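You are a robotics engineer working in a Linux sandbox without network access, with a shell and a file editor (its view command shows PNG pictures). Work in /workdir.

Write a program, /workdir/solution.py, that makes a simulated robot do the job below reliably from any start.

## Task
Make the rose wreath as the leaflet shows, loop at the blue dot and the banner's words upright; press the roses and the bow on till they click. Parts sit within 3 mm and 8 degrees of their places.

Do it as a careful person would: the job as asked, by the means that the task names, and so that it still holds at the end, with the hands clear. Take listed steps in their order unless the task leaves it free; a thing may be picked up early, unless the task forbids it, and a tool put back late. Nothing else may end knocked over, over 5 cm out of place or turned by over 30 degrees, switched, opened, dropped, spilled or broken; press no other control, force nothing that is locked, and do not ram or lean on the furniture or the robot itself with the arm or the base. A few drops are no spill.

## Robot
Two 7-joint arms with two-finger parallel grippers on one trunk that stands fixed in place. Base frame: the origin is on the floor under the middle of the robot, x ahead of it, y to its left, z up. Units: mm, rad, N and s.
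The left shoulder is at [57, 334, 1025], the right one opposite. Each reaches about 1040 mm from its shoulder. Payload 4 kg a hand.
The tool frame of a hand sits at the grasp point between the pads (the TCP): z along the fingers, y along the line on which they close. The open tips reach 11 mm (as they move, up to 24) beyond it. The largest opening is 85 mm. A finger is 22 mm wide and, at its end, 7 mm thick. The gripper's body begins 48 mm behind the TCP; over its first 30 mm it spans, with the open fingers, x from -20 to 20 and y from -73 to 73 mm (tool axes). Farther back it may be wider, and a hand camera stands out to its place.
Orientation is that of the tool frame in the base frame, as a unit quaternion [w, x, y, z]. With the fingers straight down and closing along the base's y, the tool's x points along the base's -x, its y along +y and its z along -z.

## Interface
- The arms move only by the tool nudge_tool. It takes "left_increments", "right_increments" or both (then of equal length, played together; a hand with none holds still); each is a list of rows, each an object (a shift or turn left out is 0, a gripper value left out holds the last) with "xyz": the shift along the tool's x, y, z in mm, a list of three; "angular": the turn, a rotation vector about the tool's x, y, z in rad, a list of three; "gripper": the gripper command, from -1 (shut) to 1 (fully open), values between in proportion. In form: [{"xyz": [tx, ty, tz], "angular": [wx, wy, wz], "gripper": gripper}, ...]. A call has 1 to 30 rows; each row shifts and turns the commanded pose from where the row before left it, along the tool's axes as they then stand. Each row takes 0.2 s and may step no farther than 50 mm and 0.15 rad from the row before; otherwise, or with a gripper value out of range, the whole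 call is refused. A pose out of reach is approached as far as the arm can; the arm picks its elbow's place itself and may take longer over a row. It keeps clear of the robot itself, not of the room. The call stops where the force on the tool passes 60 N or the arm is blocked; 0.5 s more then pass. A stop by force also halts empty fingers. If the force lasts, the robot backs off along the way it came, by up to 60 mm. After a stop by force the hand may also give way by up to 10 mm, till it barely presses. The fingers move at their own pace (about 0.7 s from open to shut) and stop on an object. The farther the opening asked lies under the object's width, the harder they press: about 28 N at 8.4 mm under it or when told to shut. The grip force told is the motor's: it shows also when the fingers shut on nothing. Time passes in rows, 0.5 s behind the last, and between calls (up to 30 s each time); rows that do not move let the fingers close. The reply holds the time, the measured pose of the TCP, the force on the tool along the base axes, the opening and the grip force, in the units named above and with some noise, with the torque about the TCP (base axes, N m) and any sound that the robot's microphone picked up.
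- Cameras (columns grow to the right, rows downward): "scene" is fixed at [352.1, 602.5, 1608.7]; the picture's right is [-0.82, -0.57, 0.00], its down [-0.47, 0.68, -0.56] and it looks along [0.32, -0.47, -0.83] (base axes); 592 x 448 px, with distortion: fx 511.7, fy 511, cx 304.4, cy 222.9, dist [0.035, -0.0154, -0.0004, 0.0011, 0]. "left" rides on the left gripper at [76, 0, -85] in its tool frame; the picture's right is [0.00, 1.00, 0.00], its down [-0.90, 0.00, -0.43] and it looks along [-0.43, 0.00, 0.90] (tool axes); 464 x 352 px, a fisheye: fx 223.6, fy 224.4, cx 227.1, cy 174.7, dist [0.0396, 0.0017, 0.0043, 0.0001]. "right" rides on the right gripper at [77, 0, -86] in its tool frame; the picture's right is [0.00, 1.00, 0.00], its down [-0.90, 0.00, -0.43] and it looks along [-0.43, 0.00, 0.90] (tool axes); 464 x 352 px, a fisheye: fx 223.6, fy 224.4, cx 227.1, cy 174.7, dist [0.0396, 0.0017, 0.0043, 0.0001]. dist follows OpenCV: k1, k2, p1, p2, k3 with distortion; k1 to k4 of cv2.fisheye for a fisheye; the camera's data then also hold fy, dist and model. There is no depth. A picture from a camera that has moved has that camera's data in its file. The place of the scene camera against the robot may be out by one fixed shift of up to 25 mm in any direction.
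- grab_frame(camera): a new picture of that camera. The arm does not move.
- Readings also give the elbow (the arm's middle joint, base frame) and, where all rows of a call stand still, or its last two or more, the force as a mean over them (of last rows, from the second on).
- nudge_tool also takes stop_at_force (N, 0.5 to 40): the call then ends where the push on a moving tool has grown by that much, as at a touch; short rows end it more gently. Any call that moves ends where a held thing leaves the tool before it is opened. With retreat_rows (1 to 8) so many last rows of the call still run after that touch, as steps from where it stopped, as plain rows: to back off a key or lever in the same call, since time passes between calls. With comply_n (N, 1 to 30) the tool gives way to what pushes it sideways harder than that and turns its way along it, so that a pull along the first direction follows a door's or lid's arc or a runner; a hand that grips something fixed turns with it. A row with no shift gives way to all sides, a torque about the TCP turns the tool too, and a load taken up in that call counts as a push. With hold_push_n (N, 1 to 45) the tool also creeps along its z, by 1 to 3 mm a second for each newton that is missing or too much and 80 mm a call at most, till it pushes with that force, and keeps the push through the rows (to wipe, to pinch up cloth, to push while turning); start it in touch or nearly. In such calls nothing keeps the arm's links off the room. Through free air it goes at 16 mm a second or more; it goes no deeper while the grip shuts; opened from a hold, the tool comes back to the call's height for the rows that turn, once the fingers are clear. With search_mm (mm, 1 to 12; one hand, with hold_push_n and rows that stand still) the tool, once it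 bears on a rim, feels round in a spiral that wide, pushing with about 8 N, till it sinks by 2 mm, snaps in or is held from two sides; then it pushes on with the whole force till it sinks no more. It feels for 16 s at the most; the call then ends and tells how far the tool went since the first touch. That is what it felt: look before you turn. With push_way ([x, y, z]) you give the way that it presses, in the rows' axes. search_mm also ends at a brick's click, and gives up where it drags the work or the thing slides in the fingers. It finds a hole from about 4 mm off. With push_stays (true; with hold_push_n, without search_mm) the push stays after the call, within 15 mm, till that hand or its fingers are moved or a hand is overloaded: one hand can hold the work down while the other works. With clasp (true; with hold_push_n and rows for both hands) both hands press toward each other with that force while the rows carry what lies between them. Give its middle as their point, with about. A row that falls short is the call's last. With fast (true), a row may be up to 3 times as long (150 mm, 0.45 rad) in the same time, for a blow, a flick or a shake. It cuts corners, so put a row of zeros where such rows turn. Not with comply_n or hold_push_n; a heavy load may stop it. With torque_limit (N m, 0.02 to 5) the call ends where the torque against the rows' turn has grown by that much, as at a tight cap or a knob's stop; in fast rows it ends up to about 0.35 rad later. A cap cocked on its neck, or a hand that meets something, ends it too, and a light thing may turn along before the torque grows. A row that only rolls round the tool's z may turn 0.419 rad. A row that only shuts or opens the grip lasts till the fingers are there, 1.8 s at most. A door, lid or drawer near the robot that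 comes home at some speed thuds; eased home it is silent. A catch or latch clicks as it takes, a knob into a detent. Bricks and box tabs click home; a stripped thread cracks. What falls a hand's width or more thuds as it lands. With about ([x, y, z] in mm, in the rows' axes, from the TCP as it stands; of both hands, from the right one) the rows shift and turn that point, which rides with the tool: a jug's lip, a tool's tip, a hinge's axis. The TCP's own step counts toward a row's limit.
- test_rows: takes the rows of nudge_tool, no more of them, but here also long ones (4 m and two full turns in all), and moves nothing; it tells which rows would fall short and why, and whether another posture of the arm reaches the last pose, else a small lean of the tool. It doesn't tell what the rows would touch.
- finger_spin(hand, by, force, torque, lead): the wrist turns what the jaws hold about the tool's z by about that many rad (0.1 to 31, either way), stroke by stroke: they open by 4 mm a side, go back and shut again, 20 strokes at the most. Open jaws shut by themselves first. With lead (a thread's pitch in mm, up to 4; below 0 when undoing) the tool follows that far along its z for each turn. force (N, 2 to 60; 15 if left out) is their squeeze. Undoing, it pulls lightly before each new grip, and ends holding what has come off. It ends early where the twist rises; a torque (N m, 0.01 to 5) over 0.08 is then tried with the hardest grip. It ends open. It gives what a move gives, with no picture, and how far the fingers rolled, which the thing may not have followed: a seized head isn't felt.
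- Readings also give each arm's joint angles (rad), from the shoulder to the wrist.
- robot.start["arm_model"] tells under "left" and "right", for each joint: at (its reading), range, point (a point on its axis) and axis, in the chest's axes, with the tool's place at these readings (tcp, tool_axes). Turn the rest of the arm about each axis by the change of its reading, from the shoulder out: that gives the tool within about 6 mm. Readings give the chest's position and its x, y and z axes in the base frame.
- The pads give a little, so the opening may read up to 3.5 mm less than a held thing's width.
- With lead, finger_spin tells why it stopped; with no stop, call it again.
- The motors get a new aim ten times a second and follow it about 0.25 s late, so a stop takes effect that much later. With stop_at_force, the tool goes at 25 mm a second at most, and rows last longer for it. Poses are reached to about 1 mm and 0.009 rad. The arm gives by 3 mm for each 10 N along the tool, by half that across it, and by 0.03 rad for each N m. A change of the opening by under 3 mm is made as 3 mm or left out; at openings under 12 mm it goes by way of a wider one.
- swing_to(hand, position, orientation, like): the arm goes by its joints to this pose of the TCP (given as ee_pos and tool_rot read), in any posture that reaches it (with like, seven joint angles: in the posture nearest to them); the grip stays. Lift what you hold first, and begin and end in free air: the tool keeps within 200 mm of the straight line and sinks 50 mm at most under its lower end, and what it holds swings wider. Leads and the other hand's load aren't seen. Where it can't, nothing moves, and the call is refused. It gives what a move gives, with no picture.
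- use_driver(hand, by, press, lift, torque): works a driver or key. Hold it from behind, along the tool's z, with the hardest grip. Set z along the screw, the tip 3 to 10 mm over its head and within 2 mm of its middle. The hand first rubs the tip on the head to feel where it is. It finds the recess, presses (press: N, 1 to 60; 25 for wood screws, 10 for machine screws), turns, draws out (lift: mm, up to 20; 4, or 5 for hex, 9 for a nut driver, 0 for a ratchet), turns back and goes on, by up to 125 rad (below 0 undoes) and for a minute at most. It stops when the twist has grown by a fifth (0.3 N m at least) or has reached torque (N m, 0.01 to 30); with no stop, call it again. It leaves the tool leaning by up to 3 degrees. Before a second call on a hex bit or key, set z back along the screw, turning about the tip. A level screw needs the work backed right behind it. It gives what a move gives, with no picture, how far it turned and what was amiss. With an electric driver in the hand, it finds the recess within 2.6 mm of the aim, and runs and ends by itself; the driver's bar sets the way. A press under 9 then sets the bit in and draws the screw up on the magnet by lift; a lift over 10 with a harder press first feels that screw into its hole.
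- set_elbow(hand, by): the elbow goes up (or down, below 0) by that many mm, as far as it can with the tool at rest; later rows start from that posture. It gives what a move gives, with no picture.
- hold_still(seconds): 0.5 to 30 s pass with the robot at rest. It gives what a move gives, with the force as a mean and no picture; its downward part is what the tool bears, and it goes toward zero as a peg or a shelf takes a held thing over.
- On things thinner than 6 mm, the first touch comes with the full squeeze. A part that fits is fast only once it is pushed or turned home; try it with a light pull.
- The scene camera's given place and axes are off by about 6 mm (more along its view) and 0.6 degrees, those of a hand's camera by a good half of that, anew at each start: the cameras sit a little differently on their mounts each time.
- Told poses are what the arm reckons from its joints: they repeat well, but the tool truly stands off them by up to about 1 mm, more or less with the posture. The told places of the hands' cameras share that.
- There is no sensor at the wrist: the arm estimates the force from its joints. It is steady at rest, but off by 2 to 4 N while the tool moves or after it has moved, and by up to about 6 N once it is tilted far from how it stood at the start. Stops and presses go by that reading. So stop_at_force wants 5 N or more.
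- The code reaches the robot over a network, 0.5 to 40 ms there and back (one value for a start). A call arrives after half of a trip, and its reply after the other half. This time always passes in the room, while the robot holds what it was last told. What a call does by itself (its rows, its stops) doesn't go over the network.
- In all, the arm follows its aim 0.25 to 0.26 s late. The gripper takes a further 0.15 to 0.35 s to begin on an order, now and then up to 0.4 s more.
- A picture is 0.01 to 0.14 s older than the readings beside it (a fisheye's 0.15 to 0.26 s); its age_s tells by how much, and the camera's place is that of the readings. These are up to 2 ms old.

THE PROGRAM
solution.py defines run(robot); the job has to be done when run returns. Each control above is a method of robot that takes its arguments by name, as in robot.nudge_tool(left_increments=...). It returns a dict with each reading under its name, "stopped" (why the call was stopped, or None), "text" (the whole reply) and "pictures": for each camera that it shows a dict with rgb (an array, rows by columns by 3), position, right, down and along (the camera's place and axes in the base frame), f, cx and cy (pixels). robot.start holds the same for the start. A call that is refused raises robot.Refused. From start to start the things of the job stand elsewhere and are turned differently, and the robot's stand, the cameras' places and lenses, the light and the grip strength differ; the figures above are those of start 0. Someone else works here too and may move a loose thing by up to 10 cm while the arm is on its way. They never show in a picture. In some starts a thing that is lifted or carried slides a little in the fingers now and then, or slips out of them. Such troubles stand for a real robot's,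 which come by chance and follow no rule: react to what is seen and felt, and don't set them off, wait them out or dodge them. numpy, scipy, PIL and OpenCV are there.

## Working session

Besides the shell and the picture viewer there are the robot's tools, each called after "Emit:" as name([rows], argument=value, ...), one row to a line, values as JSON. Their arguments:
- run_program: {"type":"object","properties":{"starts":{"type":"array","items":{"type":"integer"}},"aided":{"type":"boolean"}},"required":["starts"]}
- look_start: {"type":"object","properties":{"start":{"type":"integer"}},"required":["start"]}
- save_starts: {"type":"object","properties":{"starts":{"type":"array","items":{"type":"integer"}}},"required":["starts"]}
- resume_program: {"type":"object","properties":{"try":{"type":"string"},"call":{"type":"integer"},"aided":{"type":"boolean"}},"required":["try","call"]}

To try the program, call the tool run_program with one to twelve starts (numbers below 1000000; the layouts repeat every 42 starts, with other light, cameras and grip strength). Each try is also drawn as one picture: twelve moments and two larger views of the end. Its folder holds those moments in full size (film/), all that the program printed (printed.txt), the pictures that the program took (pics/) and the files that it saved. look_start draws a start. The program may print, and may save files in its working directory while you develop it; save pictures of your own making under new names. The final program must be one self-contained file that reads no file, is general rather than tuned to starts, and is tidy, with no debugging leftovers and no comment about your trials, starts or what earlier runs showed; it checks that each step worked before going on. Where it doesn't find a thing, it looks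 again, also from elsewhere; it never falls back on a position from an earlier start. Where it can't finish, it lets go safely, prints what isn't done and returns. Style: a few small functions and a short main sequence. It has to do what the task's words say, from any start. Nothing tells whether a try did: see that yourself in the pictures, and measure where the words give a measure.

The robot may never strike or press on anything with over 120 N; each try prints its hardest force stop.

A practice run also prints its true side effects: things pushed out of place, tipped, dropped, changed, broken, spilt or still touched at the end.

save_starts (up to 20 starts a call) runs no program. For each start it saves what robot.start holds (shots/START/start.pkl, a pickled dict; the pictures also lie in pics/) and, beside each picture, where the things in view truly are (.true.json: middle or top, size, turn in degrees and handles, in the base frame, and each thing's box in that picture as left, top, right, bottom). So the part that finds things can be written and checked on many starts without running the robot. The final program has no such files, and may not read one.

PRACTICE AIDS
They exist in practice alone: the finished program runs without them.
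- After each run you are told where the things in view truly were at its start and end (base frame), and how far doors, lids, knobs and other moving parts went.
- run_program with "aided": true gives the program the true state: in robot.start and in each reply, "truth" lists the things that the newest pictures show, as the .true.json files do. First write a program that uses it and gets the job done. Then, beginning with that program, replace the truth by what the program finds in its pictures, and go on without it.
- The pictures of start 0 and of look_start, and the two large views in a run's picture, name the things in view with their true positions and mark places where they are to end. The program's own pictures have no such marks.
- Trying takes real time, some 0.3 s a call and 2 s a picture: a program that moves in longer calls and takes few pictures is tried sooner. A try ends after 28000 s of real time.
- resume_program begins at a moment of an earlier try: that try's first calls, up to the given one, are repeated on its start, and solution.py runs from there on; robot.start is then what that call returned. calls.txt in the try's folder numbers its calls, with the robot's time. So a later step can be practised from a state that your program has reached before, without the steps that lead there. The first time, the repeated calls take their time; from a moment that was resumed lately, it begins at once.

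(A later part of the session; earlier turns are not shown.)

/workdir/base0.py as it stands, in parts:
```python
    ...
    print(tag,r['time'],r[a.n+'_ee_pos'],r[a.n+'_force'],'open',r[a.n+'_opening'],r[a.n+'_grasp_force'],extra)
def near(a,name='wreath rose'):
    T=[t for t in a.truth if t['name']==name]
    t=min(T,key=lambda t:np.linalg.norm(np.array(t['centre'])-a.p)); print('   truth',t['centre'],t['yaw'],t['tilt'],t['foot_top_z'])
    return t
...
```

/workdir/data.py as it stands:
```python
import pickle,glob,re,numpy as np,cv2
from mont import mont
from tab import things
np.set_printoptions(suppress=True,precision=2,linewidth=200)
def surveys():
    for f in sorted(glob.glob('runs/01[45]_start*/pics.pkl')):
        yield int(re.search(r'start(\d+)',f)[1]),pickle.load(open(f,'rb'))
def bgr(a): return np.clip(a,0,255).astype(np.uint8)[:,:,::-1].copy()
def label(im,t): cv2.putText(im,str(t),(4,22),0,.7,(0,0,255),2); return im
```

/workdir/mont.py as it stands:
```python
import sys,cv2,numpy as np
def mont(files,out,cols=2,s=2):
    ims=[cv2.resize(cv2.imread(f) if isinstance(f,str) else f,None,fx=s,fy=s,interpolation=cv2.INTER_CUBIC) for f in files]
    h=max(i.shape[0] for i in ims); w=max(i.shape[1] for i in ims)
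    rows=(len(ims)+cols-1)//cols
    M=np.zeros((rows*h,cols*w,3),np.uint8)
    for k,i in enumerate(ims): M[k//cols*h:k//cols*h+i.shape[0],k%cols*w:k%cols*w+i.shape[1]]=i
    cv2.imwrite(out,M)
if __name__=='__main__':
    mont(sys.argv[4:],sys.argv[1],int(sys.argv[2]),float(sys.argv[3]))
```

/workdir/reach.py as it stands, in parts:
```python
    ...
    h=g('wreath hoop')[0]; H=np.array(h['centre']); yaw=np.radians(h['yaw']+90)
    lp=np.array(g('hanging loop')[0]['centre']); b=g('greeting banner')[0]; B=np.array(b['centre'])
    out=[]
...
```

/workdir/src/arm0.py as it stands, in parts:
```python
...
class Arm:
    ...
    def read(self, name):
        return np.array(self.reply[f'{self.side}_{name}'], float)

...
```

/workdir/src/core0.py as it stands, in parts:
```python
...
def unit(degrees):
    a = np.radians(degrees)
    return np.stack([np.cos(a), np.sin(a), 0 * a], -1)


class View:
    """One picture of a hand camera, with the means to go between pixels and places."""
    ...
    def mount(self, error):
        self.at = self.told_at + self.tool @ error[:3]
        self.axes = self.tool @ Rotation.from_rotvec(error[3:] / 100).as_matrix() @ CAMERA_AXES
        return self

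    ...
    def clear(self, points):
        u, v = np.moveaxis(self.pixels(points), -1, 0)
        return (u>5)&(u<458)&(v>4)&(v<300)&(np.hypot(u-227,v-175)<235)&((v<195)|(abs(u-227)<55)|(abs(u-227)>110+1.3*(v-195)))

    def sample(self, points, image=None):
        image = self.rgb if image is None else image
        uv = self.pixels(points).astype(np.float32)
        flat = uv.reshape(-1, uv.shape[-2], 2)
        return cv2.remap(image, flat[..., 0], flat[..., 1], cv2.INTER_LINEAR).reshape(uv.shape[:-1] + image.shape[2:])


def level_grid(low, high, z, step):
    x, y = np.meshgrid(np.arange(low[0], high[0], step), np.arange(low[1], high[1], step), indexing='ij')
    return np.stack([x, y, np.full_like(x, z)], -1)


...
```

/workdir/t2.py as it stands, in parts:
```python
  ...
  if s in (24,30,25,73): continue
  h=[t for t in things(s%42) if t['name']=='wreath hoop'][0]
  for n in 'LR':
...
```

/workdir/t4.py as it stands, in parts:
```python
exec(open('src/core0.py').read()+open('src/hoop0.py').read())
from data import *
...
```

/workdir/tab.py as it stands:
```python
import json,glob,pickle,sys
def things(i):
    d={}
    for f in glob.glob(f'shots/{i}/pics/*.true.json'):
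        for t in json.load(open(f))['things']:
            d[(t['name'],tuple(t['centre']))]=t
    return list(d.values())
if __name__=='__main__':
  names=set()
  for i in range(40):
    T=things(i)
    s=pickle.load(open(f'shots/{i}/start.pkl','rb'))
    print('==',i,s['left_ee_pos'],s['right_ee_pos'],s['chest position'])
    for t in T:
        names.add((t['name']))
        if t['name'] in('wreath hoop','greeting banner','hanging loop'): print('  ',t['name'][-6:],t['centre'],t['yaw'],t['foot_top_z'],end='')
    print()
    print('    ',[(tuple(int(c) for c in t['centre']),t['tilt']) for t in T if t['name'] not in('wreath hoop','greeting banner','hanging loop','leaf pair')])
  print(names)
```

View /workdir/v/a.png

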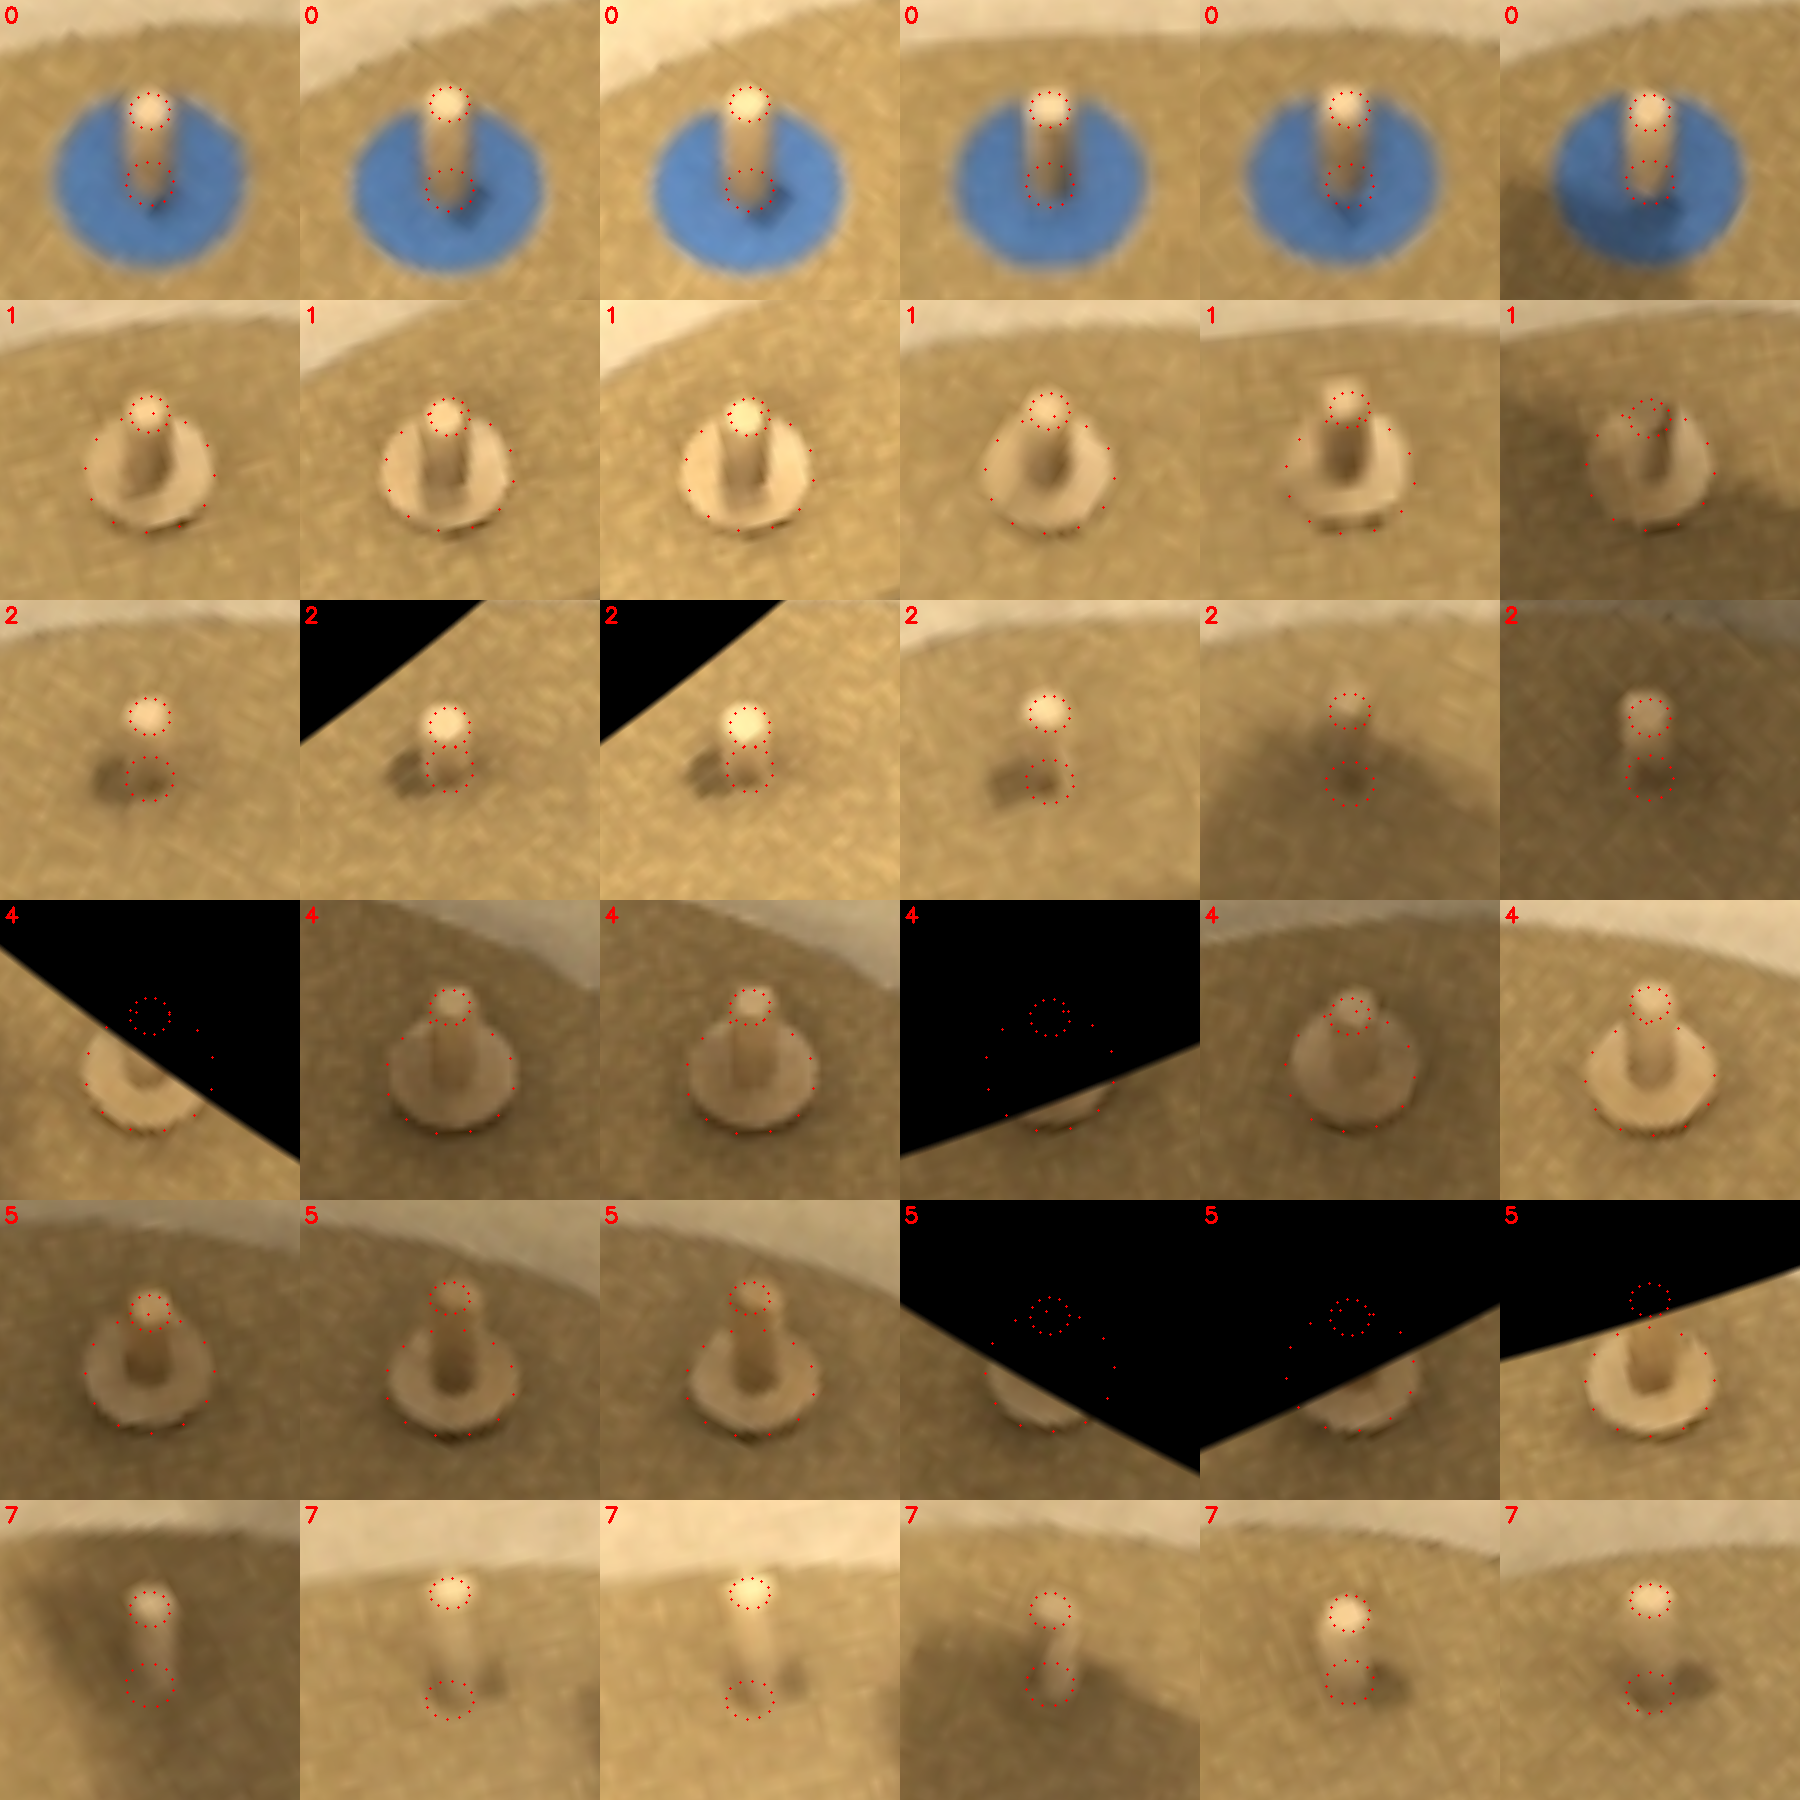

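```bash
cd /workdir; cat > t5.py <<'E'
exec(open('src/core0.py').read()+open('src/hoop0.py').read())
from data import *
cal=pickle.load(open('cal.pkl','rb'))
W=900; im=np.full((W,2*W,3),255,np.uint8)
def put(c,col,n=300):
    c=c.reshape(-1,3); c=c[np.random.permutation(len(c))[:n]]; t=c.sum(1)+1
    a=(c[:,0]-c[:,1])/t; b=(c[:,2]-c[:,1])/t
    for x,y,l in zip(a,b,np.log(t/3/130)):
        cv2.circle(im,(int((x+.4)*W/1.2),int((.4-y)*W/1.0)),1,col,-1)
        cv2.circle(im,(W+int((x+.1)*W/.4),int((1-l)*W/3.0)),1,col,-1) if x>-.1 else 0
cols=[(128,128,128),(200,100,255),(0,200,230),(0,0,200),(200,100,255),(128,128,128),(0,0,200),(0,200,230)]
for s,P in surveys():
    T=things(s%42); x,hc=cal[s,'R']; gain=np.exp([.17,0,-.41])/hc*hc[1]
    H=np.array([t for t in T if t['name']=='wreath hoop'][0]['centre'])
    roses=[t for t in T if t['name']=='wreath rose']
    for k in ('Rb0','Rb1','Rb2','Rb3'):
        v=View(P[k]).mount(x[:6]); v.rgb=cv2.GaussianBlur(v.rgb,(0,0),1)*gain
        for t,col in zip(roses,cols):
            g=level_grid((-11,-11),(12,12),0,2.)+t['centre']+[0,0,5]
            if v.clear(g).all(): put(v.sample(g),col,40)
        g=level_grid((-100,-400),(100,-200),0,4.)+[*H[:2],756]; c=v.sample(g)[v.clear(g)]
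        c=c[np.linalg.norm(c/c.sum(1,keepdims=True)-np.median(c/c.sum(1,keepdims=True),0),axis=1)<.04]; put(c,(0,100,200),100)
        g=level_grid((-40,-40),(40,40),0,4.)+[*H[:2],750]; put(v.sample(g)[v.clear(g)],(200,200,0),60)
        g=(np.r_[H[:2],760]+105*unit(np.arange(360.)))[None]; put(v.sample(g)[v.clear(g)],(0,80,80),40)
        put(v.rgb[290:350,60:100],(0,0,0),10)
    x,hc=cal[s,'L']; gain=np.exp([.17,0,-.41])/hc*hc[1]
    for k in ('Lb0','Lb1'):
        v=View(P[k]).mount(x[:6]); v.rgb=cv2.GaussianBlur(v.rgb,(0,0),.7)*gain
        for t in T:
            u=unit(np.array(float(t['yaw'])))
            g={'leaf pair':np.array([20*u,-20*u,24*u,-24*u]),'greeting banner':np.array([70*u,-70*u,75*u,-75*u]),'hanging loop':np.array([[0,3,-2.],[0,4,-2]])}.get(t['name'])
            if g is not None:
                g=(g+t['centre'])[None]; put(v.sample(g)[v.clear(g)],{'l':(0,200,0),'g':(255,0,255),'h':(255,0,0)}[t['name'][0]])
for a in np.arange(-.4,.8,.1): cv2.putText(im,'%.1f'%a,(int((a+.4)*W/1.2)-12,W-5),0,.45,(0,0,0)); cv2.line(im,(int((a+.4)*W/1.2),W-30),(int((a+.4)*W/1.2),W-20),0)
for a in np.arange(-.5,.4,.1): cv2.putText(im,'-%.1f'%a,(0,int((.4-a)*W)+4),0,.45,(0,0,0))
for a in np.arange(-.1,.3,.05): cv2.putText(im,'%.2f'%a,(W+int((a+.1)*W/.4)-12,W-5),0,.45,(0,0,0))
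cv2.imwrite('v/a.png',im)
E
python t5.py
```

```text
(no output)
```

View /workdir/v/a.png

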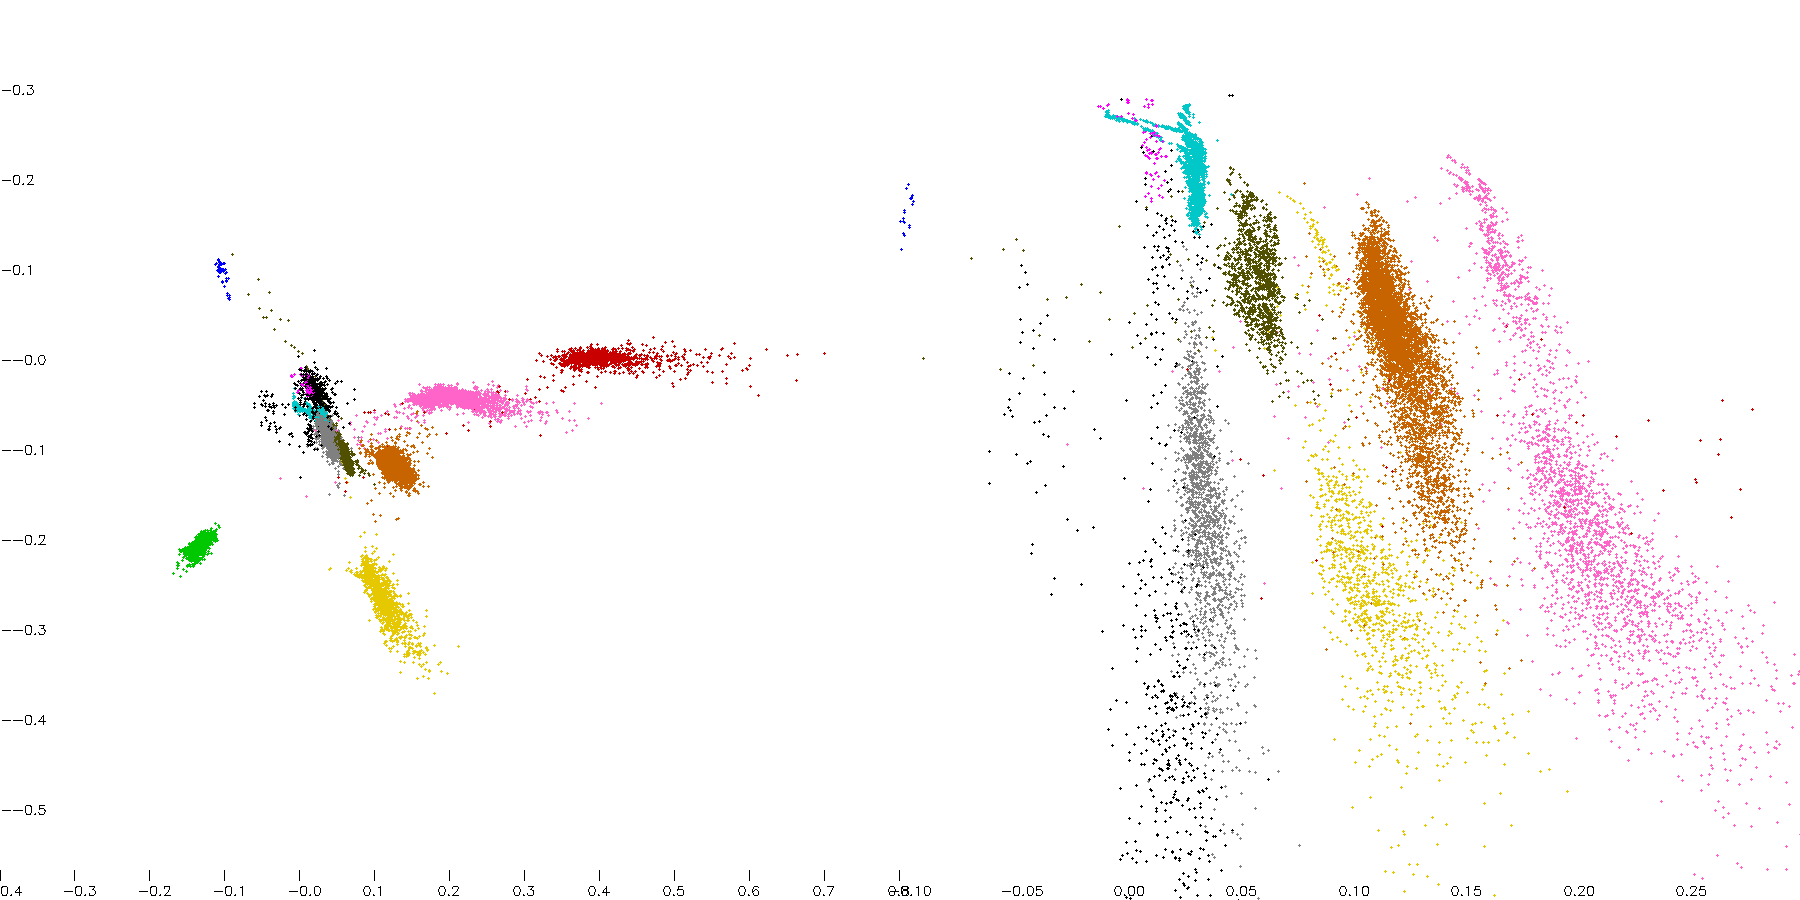

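```bash
cd /workdir; python - <<'E'
exec(open('src/core0.py').read())
from data import *
import json,glob
names={}
for f in glob.glob('shots/*/pics/*.true.json'):
    for t in json.load(open(f))['things']: names.setdefault(t['name'],(t,f))
for n in names: print(n,names[n])
A=[]
cal=pickle.load(open('cal.pkl','rb'))
for s,P in surveys():
    T=things(s%42); lp=[t for t in T if t['name']=='hanging loop'][0]['centre']; H=[t for t in T if t['name']=='wreath hoop'][0]['centre']
    v=View(P['Lf']).mount(cal[s,'L'][0][:6])
    u=np.arange(-230,230,1.); w=np.arange(110,-30,-1.)
    g=np.array([lp[0]+200,H[1],750])+u[None,:,None]*np.array([0,-1,0])+w[:,None,None]*np.array([.55,0,.835])
    A.append(label(bgr(v.sample(g)),s))
mont(A,'v/a.png',3,1.4)
E
```

```text
wreath hoop ({'name': 'wreath hoop', 'centre': [659.0, 62.0, 765.0], 'size': [232.0, 228.0, 31.0], 'yaw': -89.0, 'tilt': 0, 'foot_top_z': [750.0, 781.0], 'box': [209, 205, 349, 275]}, 'shots/3/pics/000_scene.true.json')
greeting banner ({'name': 'greeting banner', 'centre': [735.0, 355.0, 769.0], 'size': [205.0, 28.0, 3.0], 'yaw': -90.0, 'tilt': 0, 'foot_top_z': [768.0, 771.0], 'box': [56, 271, 182, 357]}, 'shots/3/pics/000_scene.true.json')
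hanging loop ({'name': 'hanging loop', 'centre': [641.0, 266.0, 769.0], 'size': [26.0, 54.0, 11.0], 'yaw': 180.0, 'tilt': 0, 'foot_top_z': [764.0, 775.0], 'box': [211, 283, 240, 304]}, 'shots/3/pics/000_scene.true.json')
leaf pair ({'name': 'leaf pair', 'centre': [525.0, 447.0, 768.0], 'size': [80.0, 23.0, 8.0], 'yaw': -90.0, 'tilt': 0, 'foot_top_z': [764.0, 772.0], 'box': [209, 375, 253, 425]}, 'shots/3/pics/000_scene.true.json')
wreath rose ({'name': 'wreath rose', 'centre': [645.0, -245.0, 774.0], 'size': [44.0, 44.0, 36.0], 'yaw': -90.0, 'tilt': 0, 'foot_top_z': [756.0, 791.0], 'box': [338, 166, 360, 184]}, 'shots/3/pics/000_scene.true.json')
```

View /workdir/v/a.png

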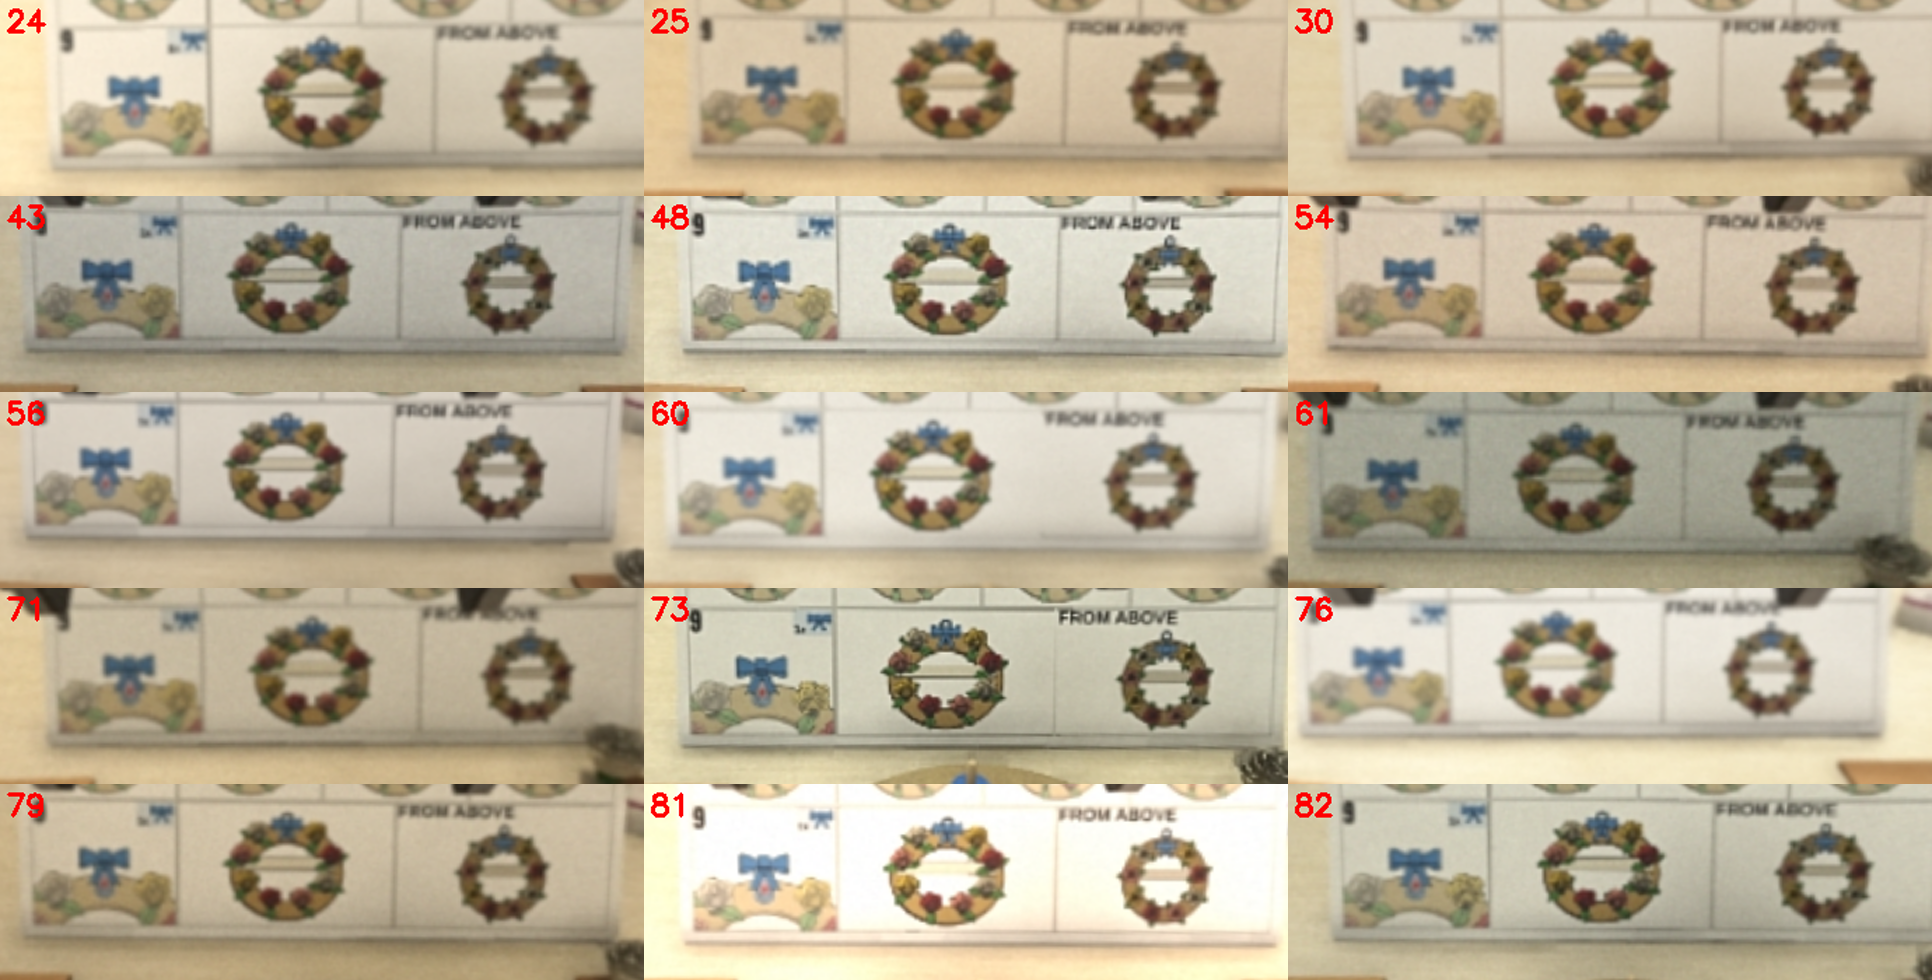

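```bash
cd /workdir && ls && ls src && cat src/core0.py src/arm0.py src/hoop0.py
```

```text
base0.py
bowhull.npy
cal.pkl
cal32.pkl
calib0.py
cam.py
crops.py
data.py
fitbow.py
hull.py
lf.py
mont.py
ov.py
pics
reach.py
runs
shots
solution.py
src
start0
t1.py
t2.py
t3.py
t4.py
t5.py
tab.py
v
arm0.py
core0.py
hoop0.py
import cv2
import numpy as np
from scipy.ndimage import gaussian_filter1d
from scipy.optimize import least_squares
from scipy.spatial.transform import Rotation

TABLE, HOOP_TOP = 750.0, 760.0
HOOP_OUT, HOOP_IN, PEG_CIRCLE = 115.0, 69.0, 92.0
SHOULDER = {'left': np.array([60., 330., 1025.]), 'right': np.array([60., -330., 1025.])}
DOWN = np.diag([-1., 1., -1.])
CAMERA_AXES = Rotation.from_euler('y', -25.485, degrees=True).as_matrix() @ np.array([[0, -1, 0], [1, 0, 0], [0, 0, 1.]])
CAMERA_AT = np.array([76.8, 0., -85.5])


def turn(axis, degrees):
    return Rotation.from_euler(axis, degrees, degrees=True).as_matrix()


def heading_of(v):
    return np.degrees(np.arctan2(v[1], v[0]))


def unit(degrees):
    a = np.radians(degrees)
    return np.stack([np.cos(a), np.sin(a), 0 * a], -1)


class View:
    """One picture of a hand camera, with the means to go between pixels and places."""

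    def __init__(self, picture, opening=85):
        self.rgb = picture['rgb'].astype(np.float32)
        self.focal = np.array([picture['f'], picture['fy']])
        self.centre = np.array([picture['cx'], picture['cy']])
        self.dist = picture['dist']
        self.told_at = np.array(picture['position'], float)
        axes = np.array([picture['right'], picture['down'], picture['along']]).T
        self.tool = Rotation.from_matrix(axes @ CAMERA_AXES.T).as_matrix()
        self.mount(np.zeros(6))

    def mount(self, error):
        self.at = self.told_at + self.tool @ error[:3]
        self.axes = self.tool @ Rotation.from_rotvec(error[3:] / 100).as_matrix() @ CAMERA_AXES
        return self

    def stretch(self, angle):
        return np.polyval([*self.dist[::-1], 1], angle * angle)

    def pixels(self, points):
        q = (points - self.at) @ self.axes
        r = np.hypot(q[..., :1], q[..., 1:2]) + 1e-9
        angle = np.minimum(np.arctan2(r, q[..., 2:]), 1.5)
        return self.centre + self.focal * q[..., :2] * angle * self.stretch(angle) / r

    def rays(self, pixels):
        q = (pixels - self.centre) / self.focal
        r = np.hypot(q[..., :1], q[..., 1:]) + 1e-9
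        angle = r
        for _ in range(5):
            angle = r / self.stretch(angle)
        return np.concatenate([q / r * np.sin(angle), np.cos(angle)], -1) @ self.axes.T

    def on_level(self, pixels, z):
        d = self.rays(pixels)
        return self.at + d * (z - self.at[2]) / d[..., 2:]

    def clear(self, points):
        u, v = np.moveaxis(self.pixels(points), -1, 0)
        return (u>5)&(u<458)&(v>4)&(v<300)&(np.hypot(u-227,v-175)<235)&((v<195)|(abs(u-227)<55)|(abs(u-227)>110+1.3*(v-195)))

    def sample(self, points, image=None):
        image = self.rgb if image is None else image
        uv = self.pixels(points).astype(np.float32)
        flat = uv.reshape(-1, uv.shape[-2], 2)
        return cv2.remap(image, flat[..., 0], flat[..., 1], cv2.INTER_LINEAR).reshape(uv.shape[:-1] + image.shape[2:])


def level_grid(low, high, z, step):
    x, y = np.meshgrid(np.arange(low[0], high[0], step), np.arange(low[1], high[1], step), indexing='ij')
    return np.stack([x, y, np.full_like(x, z)], -1)


def spot_hoop(views):
    """Rough centre of the hoop: the place with a dark-to-bright outer and a bright-to-dark inner circle."""
    grid = level_grid((330, -420), (980, 420), HOOP_TOP - 2, 3.)
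    k = level_grid((-126, -126), (127, 127), 0, 3.)
    r = np.hypot(k[..., 0], k[..., 1]) + 1e-6
    ring = np.exp(-(r - HOOP_OUT) ** 2 / 18) / HOOP_OUT - np.exp(-(r - HOOP_IN) ** 2 / 18) / HOOP_IN
    ring /= np.abs(ring).sum()
    score = 0
    for view in views:
        blue = cv2.GaussianBlur(np.log(view.sample(grid)[..., 2] + 10), (0, 0), 1)
        gx, gy = np.gradient(blue)
        size = np.hypot(gx, gy) + .03
        score = score + cv2.filter2D(gx / size, -1, ring * k[..., 0] / r) + cv2.filter2D(gy / size, -1, ring * k[..., 1] / r)
    best = np.unravel_index(score.argmax(), score.shape)
    return grid[best], score[best] / len(views)


def tool_axes(angles):
    heading, tilt, lean = angles
    return turn('z', heading) @ turn('y', -tilt) @ turn('x', lean) @ DOWN


class Arm:
    """One arm. A pose is a place and three angles: heading, tilt about the closing line, and lean across it."""

    def __init__(self, robot, side):
        self.robot, self.side, self.reply = robot, side, robot.start
        self.error = np.zeros(6)
        self.angles = np.zeros(3)
        self.heard = []
        self.sync()

    def read(self, name):
        return np.array(self.reply[f'{self.side}_{name}'], float)

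    def sync(self, share=1.):
        w, x, y, z = self.read('tool_rot')
        heading, pitch, lean = Rotation.from_matrix(Rotation.from_quat([x, y, z, w]).as_matrix() @ DOWN).as_euler('ZYX', degrees=True)
        self.angles = self.angles + share * ((np.array([heading, -pitch, lean]) - self.angles + 180) % 360 - 180)
        self.at = self.read('ee_pos') if share == 1 else self.at + share * (self.read('ee_pos') - self.at)

    def rows(self, at, angles=None, step=45.):
        at = np.array(at, float)
        angles = self.angles if angles is None else np.array(angles, float)
        count = int(max(np.linalg.norm(at - self.at) / step, np.abs(angles - self.angles).sum() / 8)) + 1
        axes = [tool_axes(a) for a in np.linspace(self.angles, angles, count + 1)]
        rows = [{'xyz': ((at - self.at) @ a / count).tolist(), 'angular': Rotation.from_matrix(a.T @ b).as_rotvec().tolist()}
                for a, b in zip(axes, axes[1:])]
        self.at, self.angles = at, angles
        return rows

    def play(self, rows, **options):
        for first in range(0, len(rows), 30):
            self.reply = self.robot.nudge_tool(**{self.side + '_increments': rows[first:first + 30]}, **options)
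            if self.reply['stopped']:
                self.sync()
                return False
        return True

    def move(self, at, angles=None, step=45., **options):
        done = self.play(self.rows(at, angles, step) + [{}], **options)
        miss = np.linalg.norm(self.read('ee_pos') - at)
        if miss > 3: print('MISS', self.side, at, angles, miss)
        self.sync(.2 if miss < 3 else 1.)
        return done and miss < 3

    def wrist(self, at, angles):
        return at - 309.5 * tool_axes(angles)[:, 2] - SHOULDER[self.side]

    def look(self):
        return self.robot.grab_frame(camera=self.side)['pictures'][self.side]

    def look_at(self, target, distance, angles):
        axes = tool_axes(angles)
        at = target - axes @ (CAMERA_AT + distance * np.array([-.17, 0, .985]))
        for _ in range(9):
            w = self.wrist(at, angles)
            at = at - max(0, np.linalg.norm(w) - 715) * unit(heading_of(w))
        self.move(at, angles)
        return self.look()


def edge_pixels(view, centre, radius, sense, reach, dot=False):
    """Pixels on the edge of a level circle; sense is 1 for the outer edge of a face and -1 for a hole's."""
    out = unit(np.arange(0, 360, 9 if dot else 3))
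    steps = np.arange(-reach - 2, reach + 2.1, .25)
    across = np.cross(out, [0, 0, 1])[:, None, None] * np.linspace(-1, 1, 5)[:, None, None] * min(1.5, radius / 15)
    rim = centre + radius * out
    points = rim[:, None, None] + sense * out[:, None, None] * steps[:, None] + across
    colour = view.sample(points).mean(1) + 3
    level = (colour[..., 0] - colour[..., 2]) / colour.sum(-1) if dot else colour[..., 2] / colour[..., 2].mean(1, keepdims=True)
    slope = gaussian_filter1d(level, 2, axis=1, order=1)
    row, peak = np.arange(len(out)), slope[:, 8:-8].argmax(1) + 8
    a, b, c = (slope[row, peak + i] for i in (-1, 0, 1))
    offset = steps[peak] + .25 * np.clip(.5 * (a - c) / (a - 2 * b + c - 1e-9), -1, 1)
    found = rim + sense * out * offset[:, None]
    inside, outside = (np.log(colour[row, peak + i] / colour[row, peak + i, 1:2]) for i in (-8, 8))
    good = (b > .01) & view.clear(found)
    if dot:
        good &= (inside[:, 2] > inside[:, 0]) & (outside[:, 0] > outside[:, 2])
    else:
        good &= (sense * ((view.at - rim) * out).sum(1) < 0) & (inside[:, 0] > 0) & (inside[:, 0] < .4) & (outside[:, 2] > inside[:, 2] + .1)
    return view.pixels(found[good])
```

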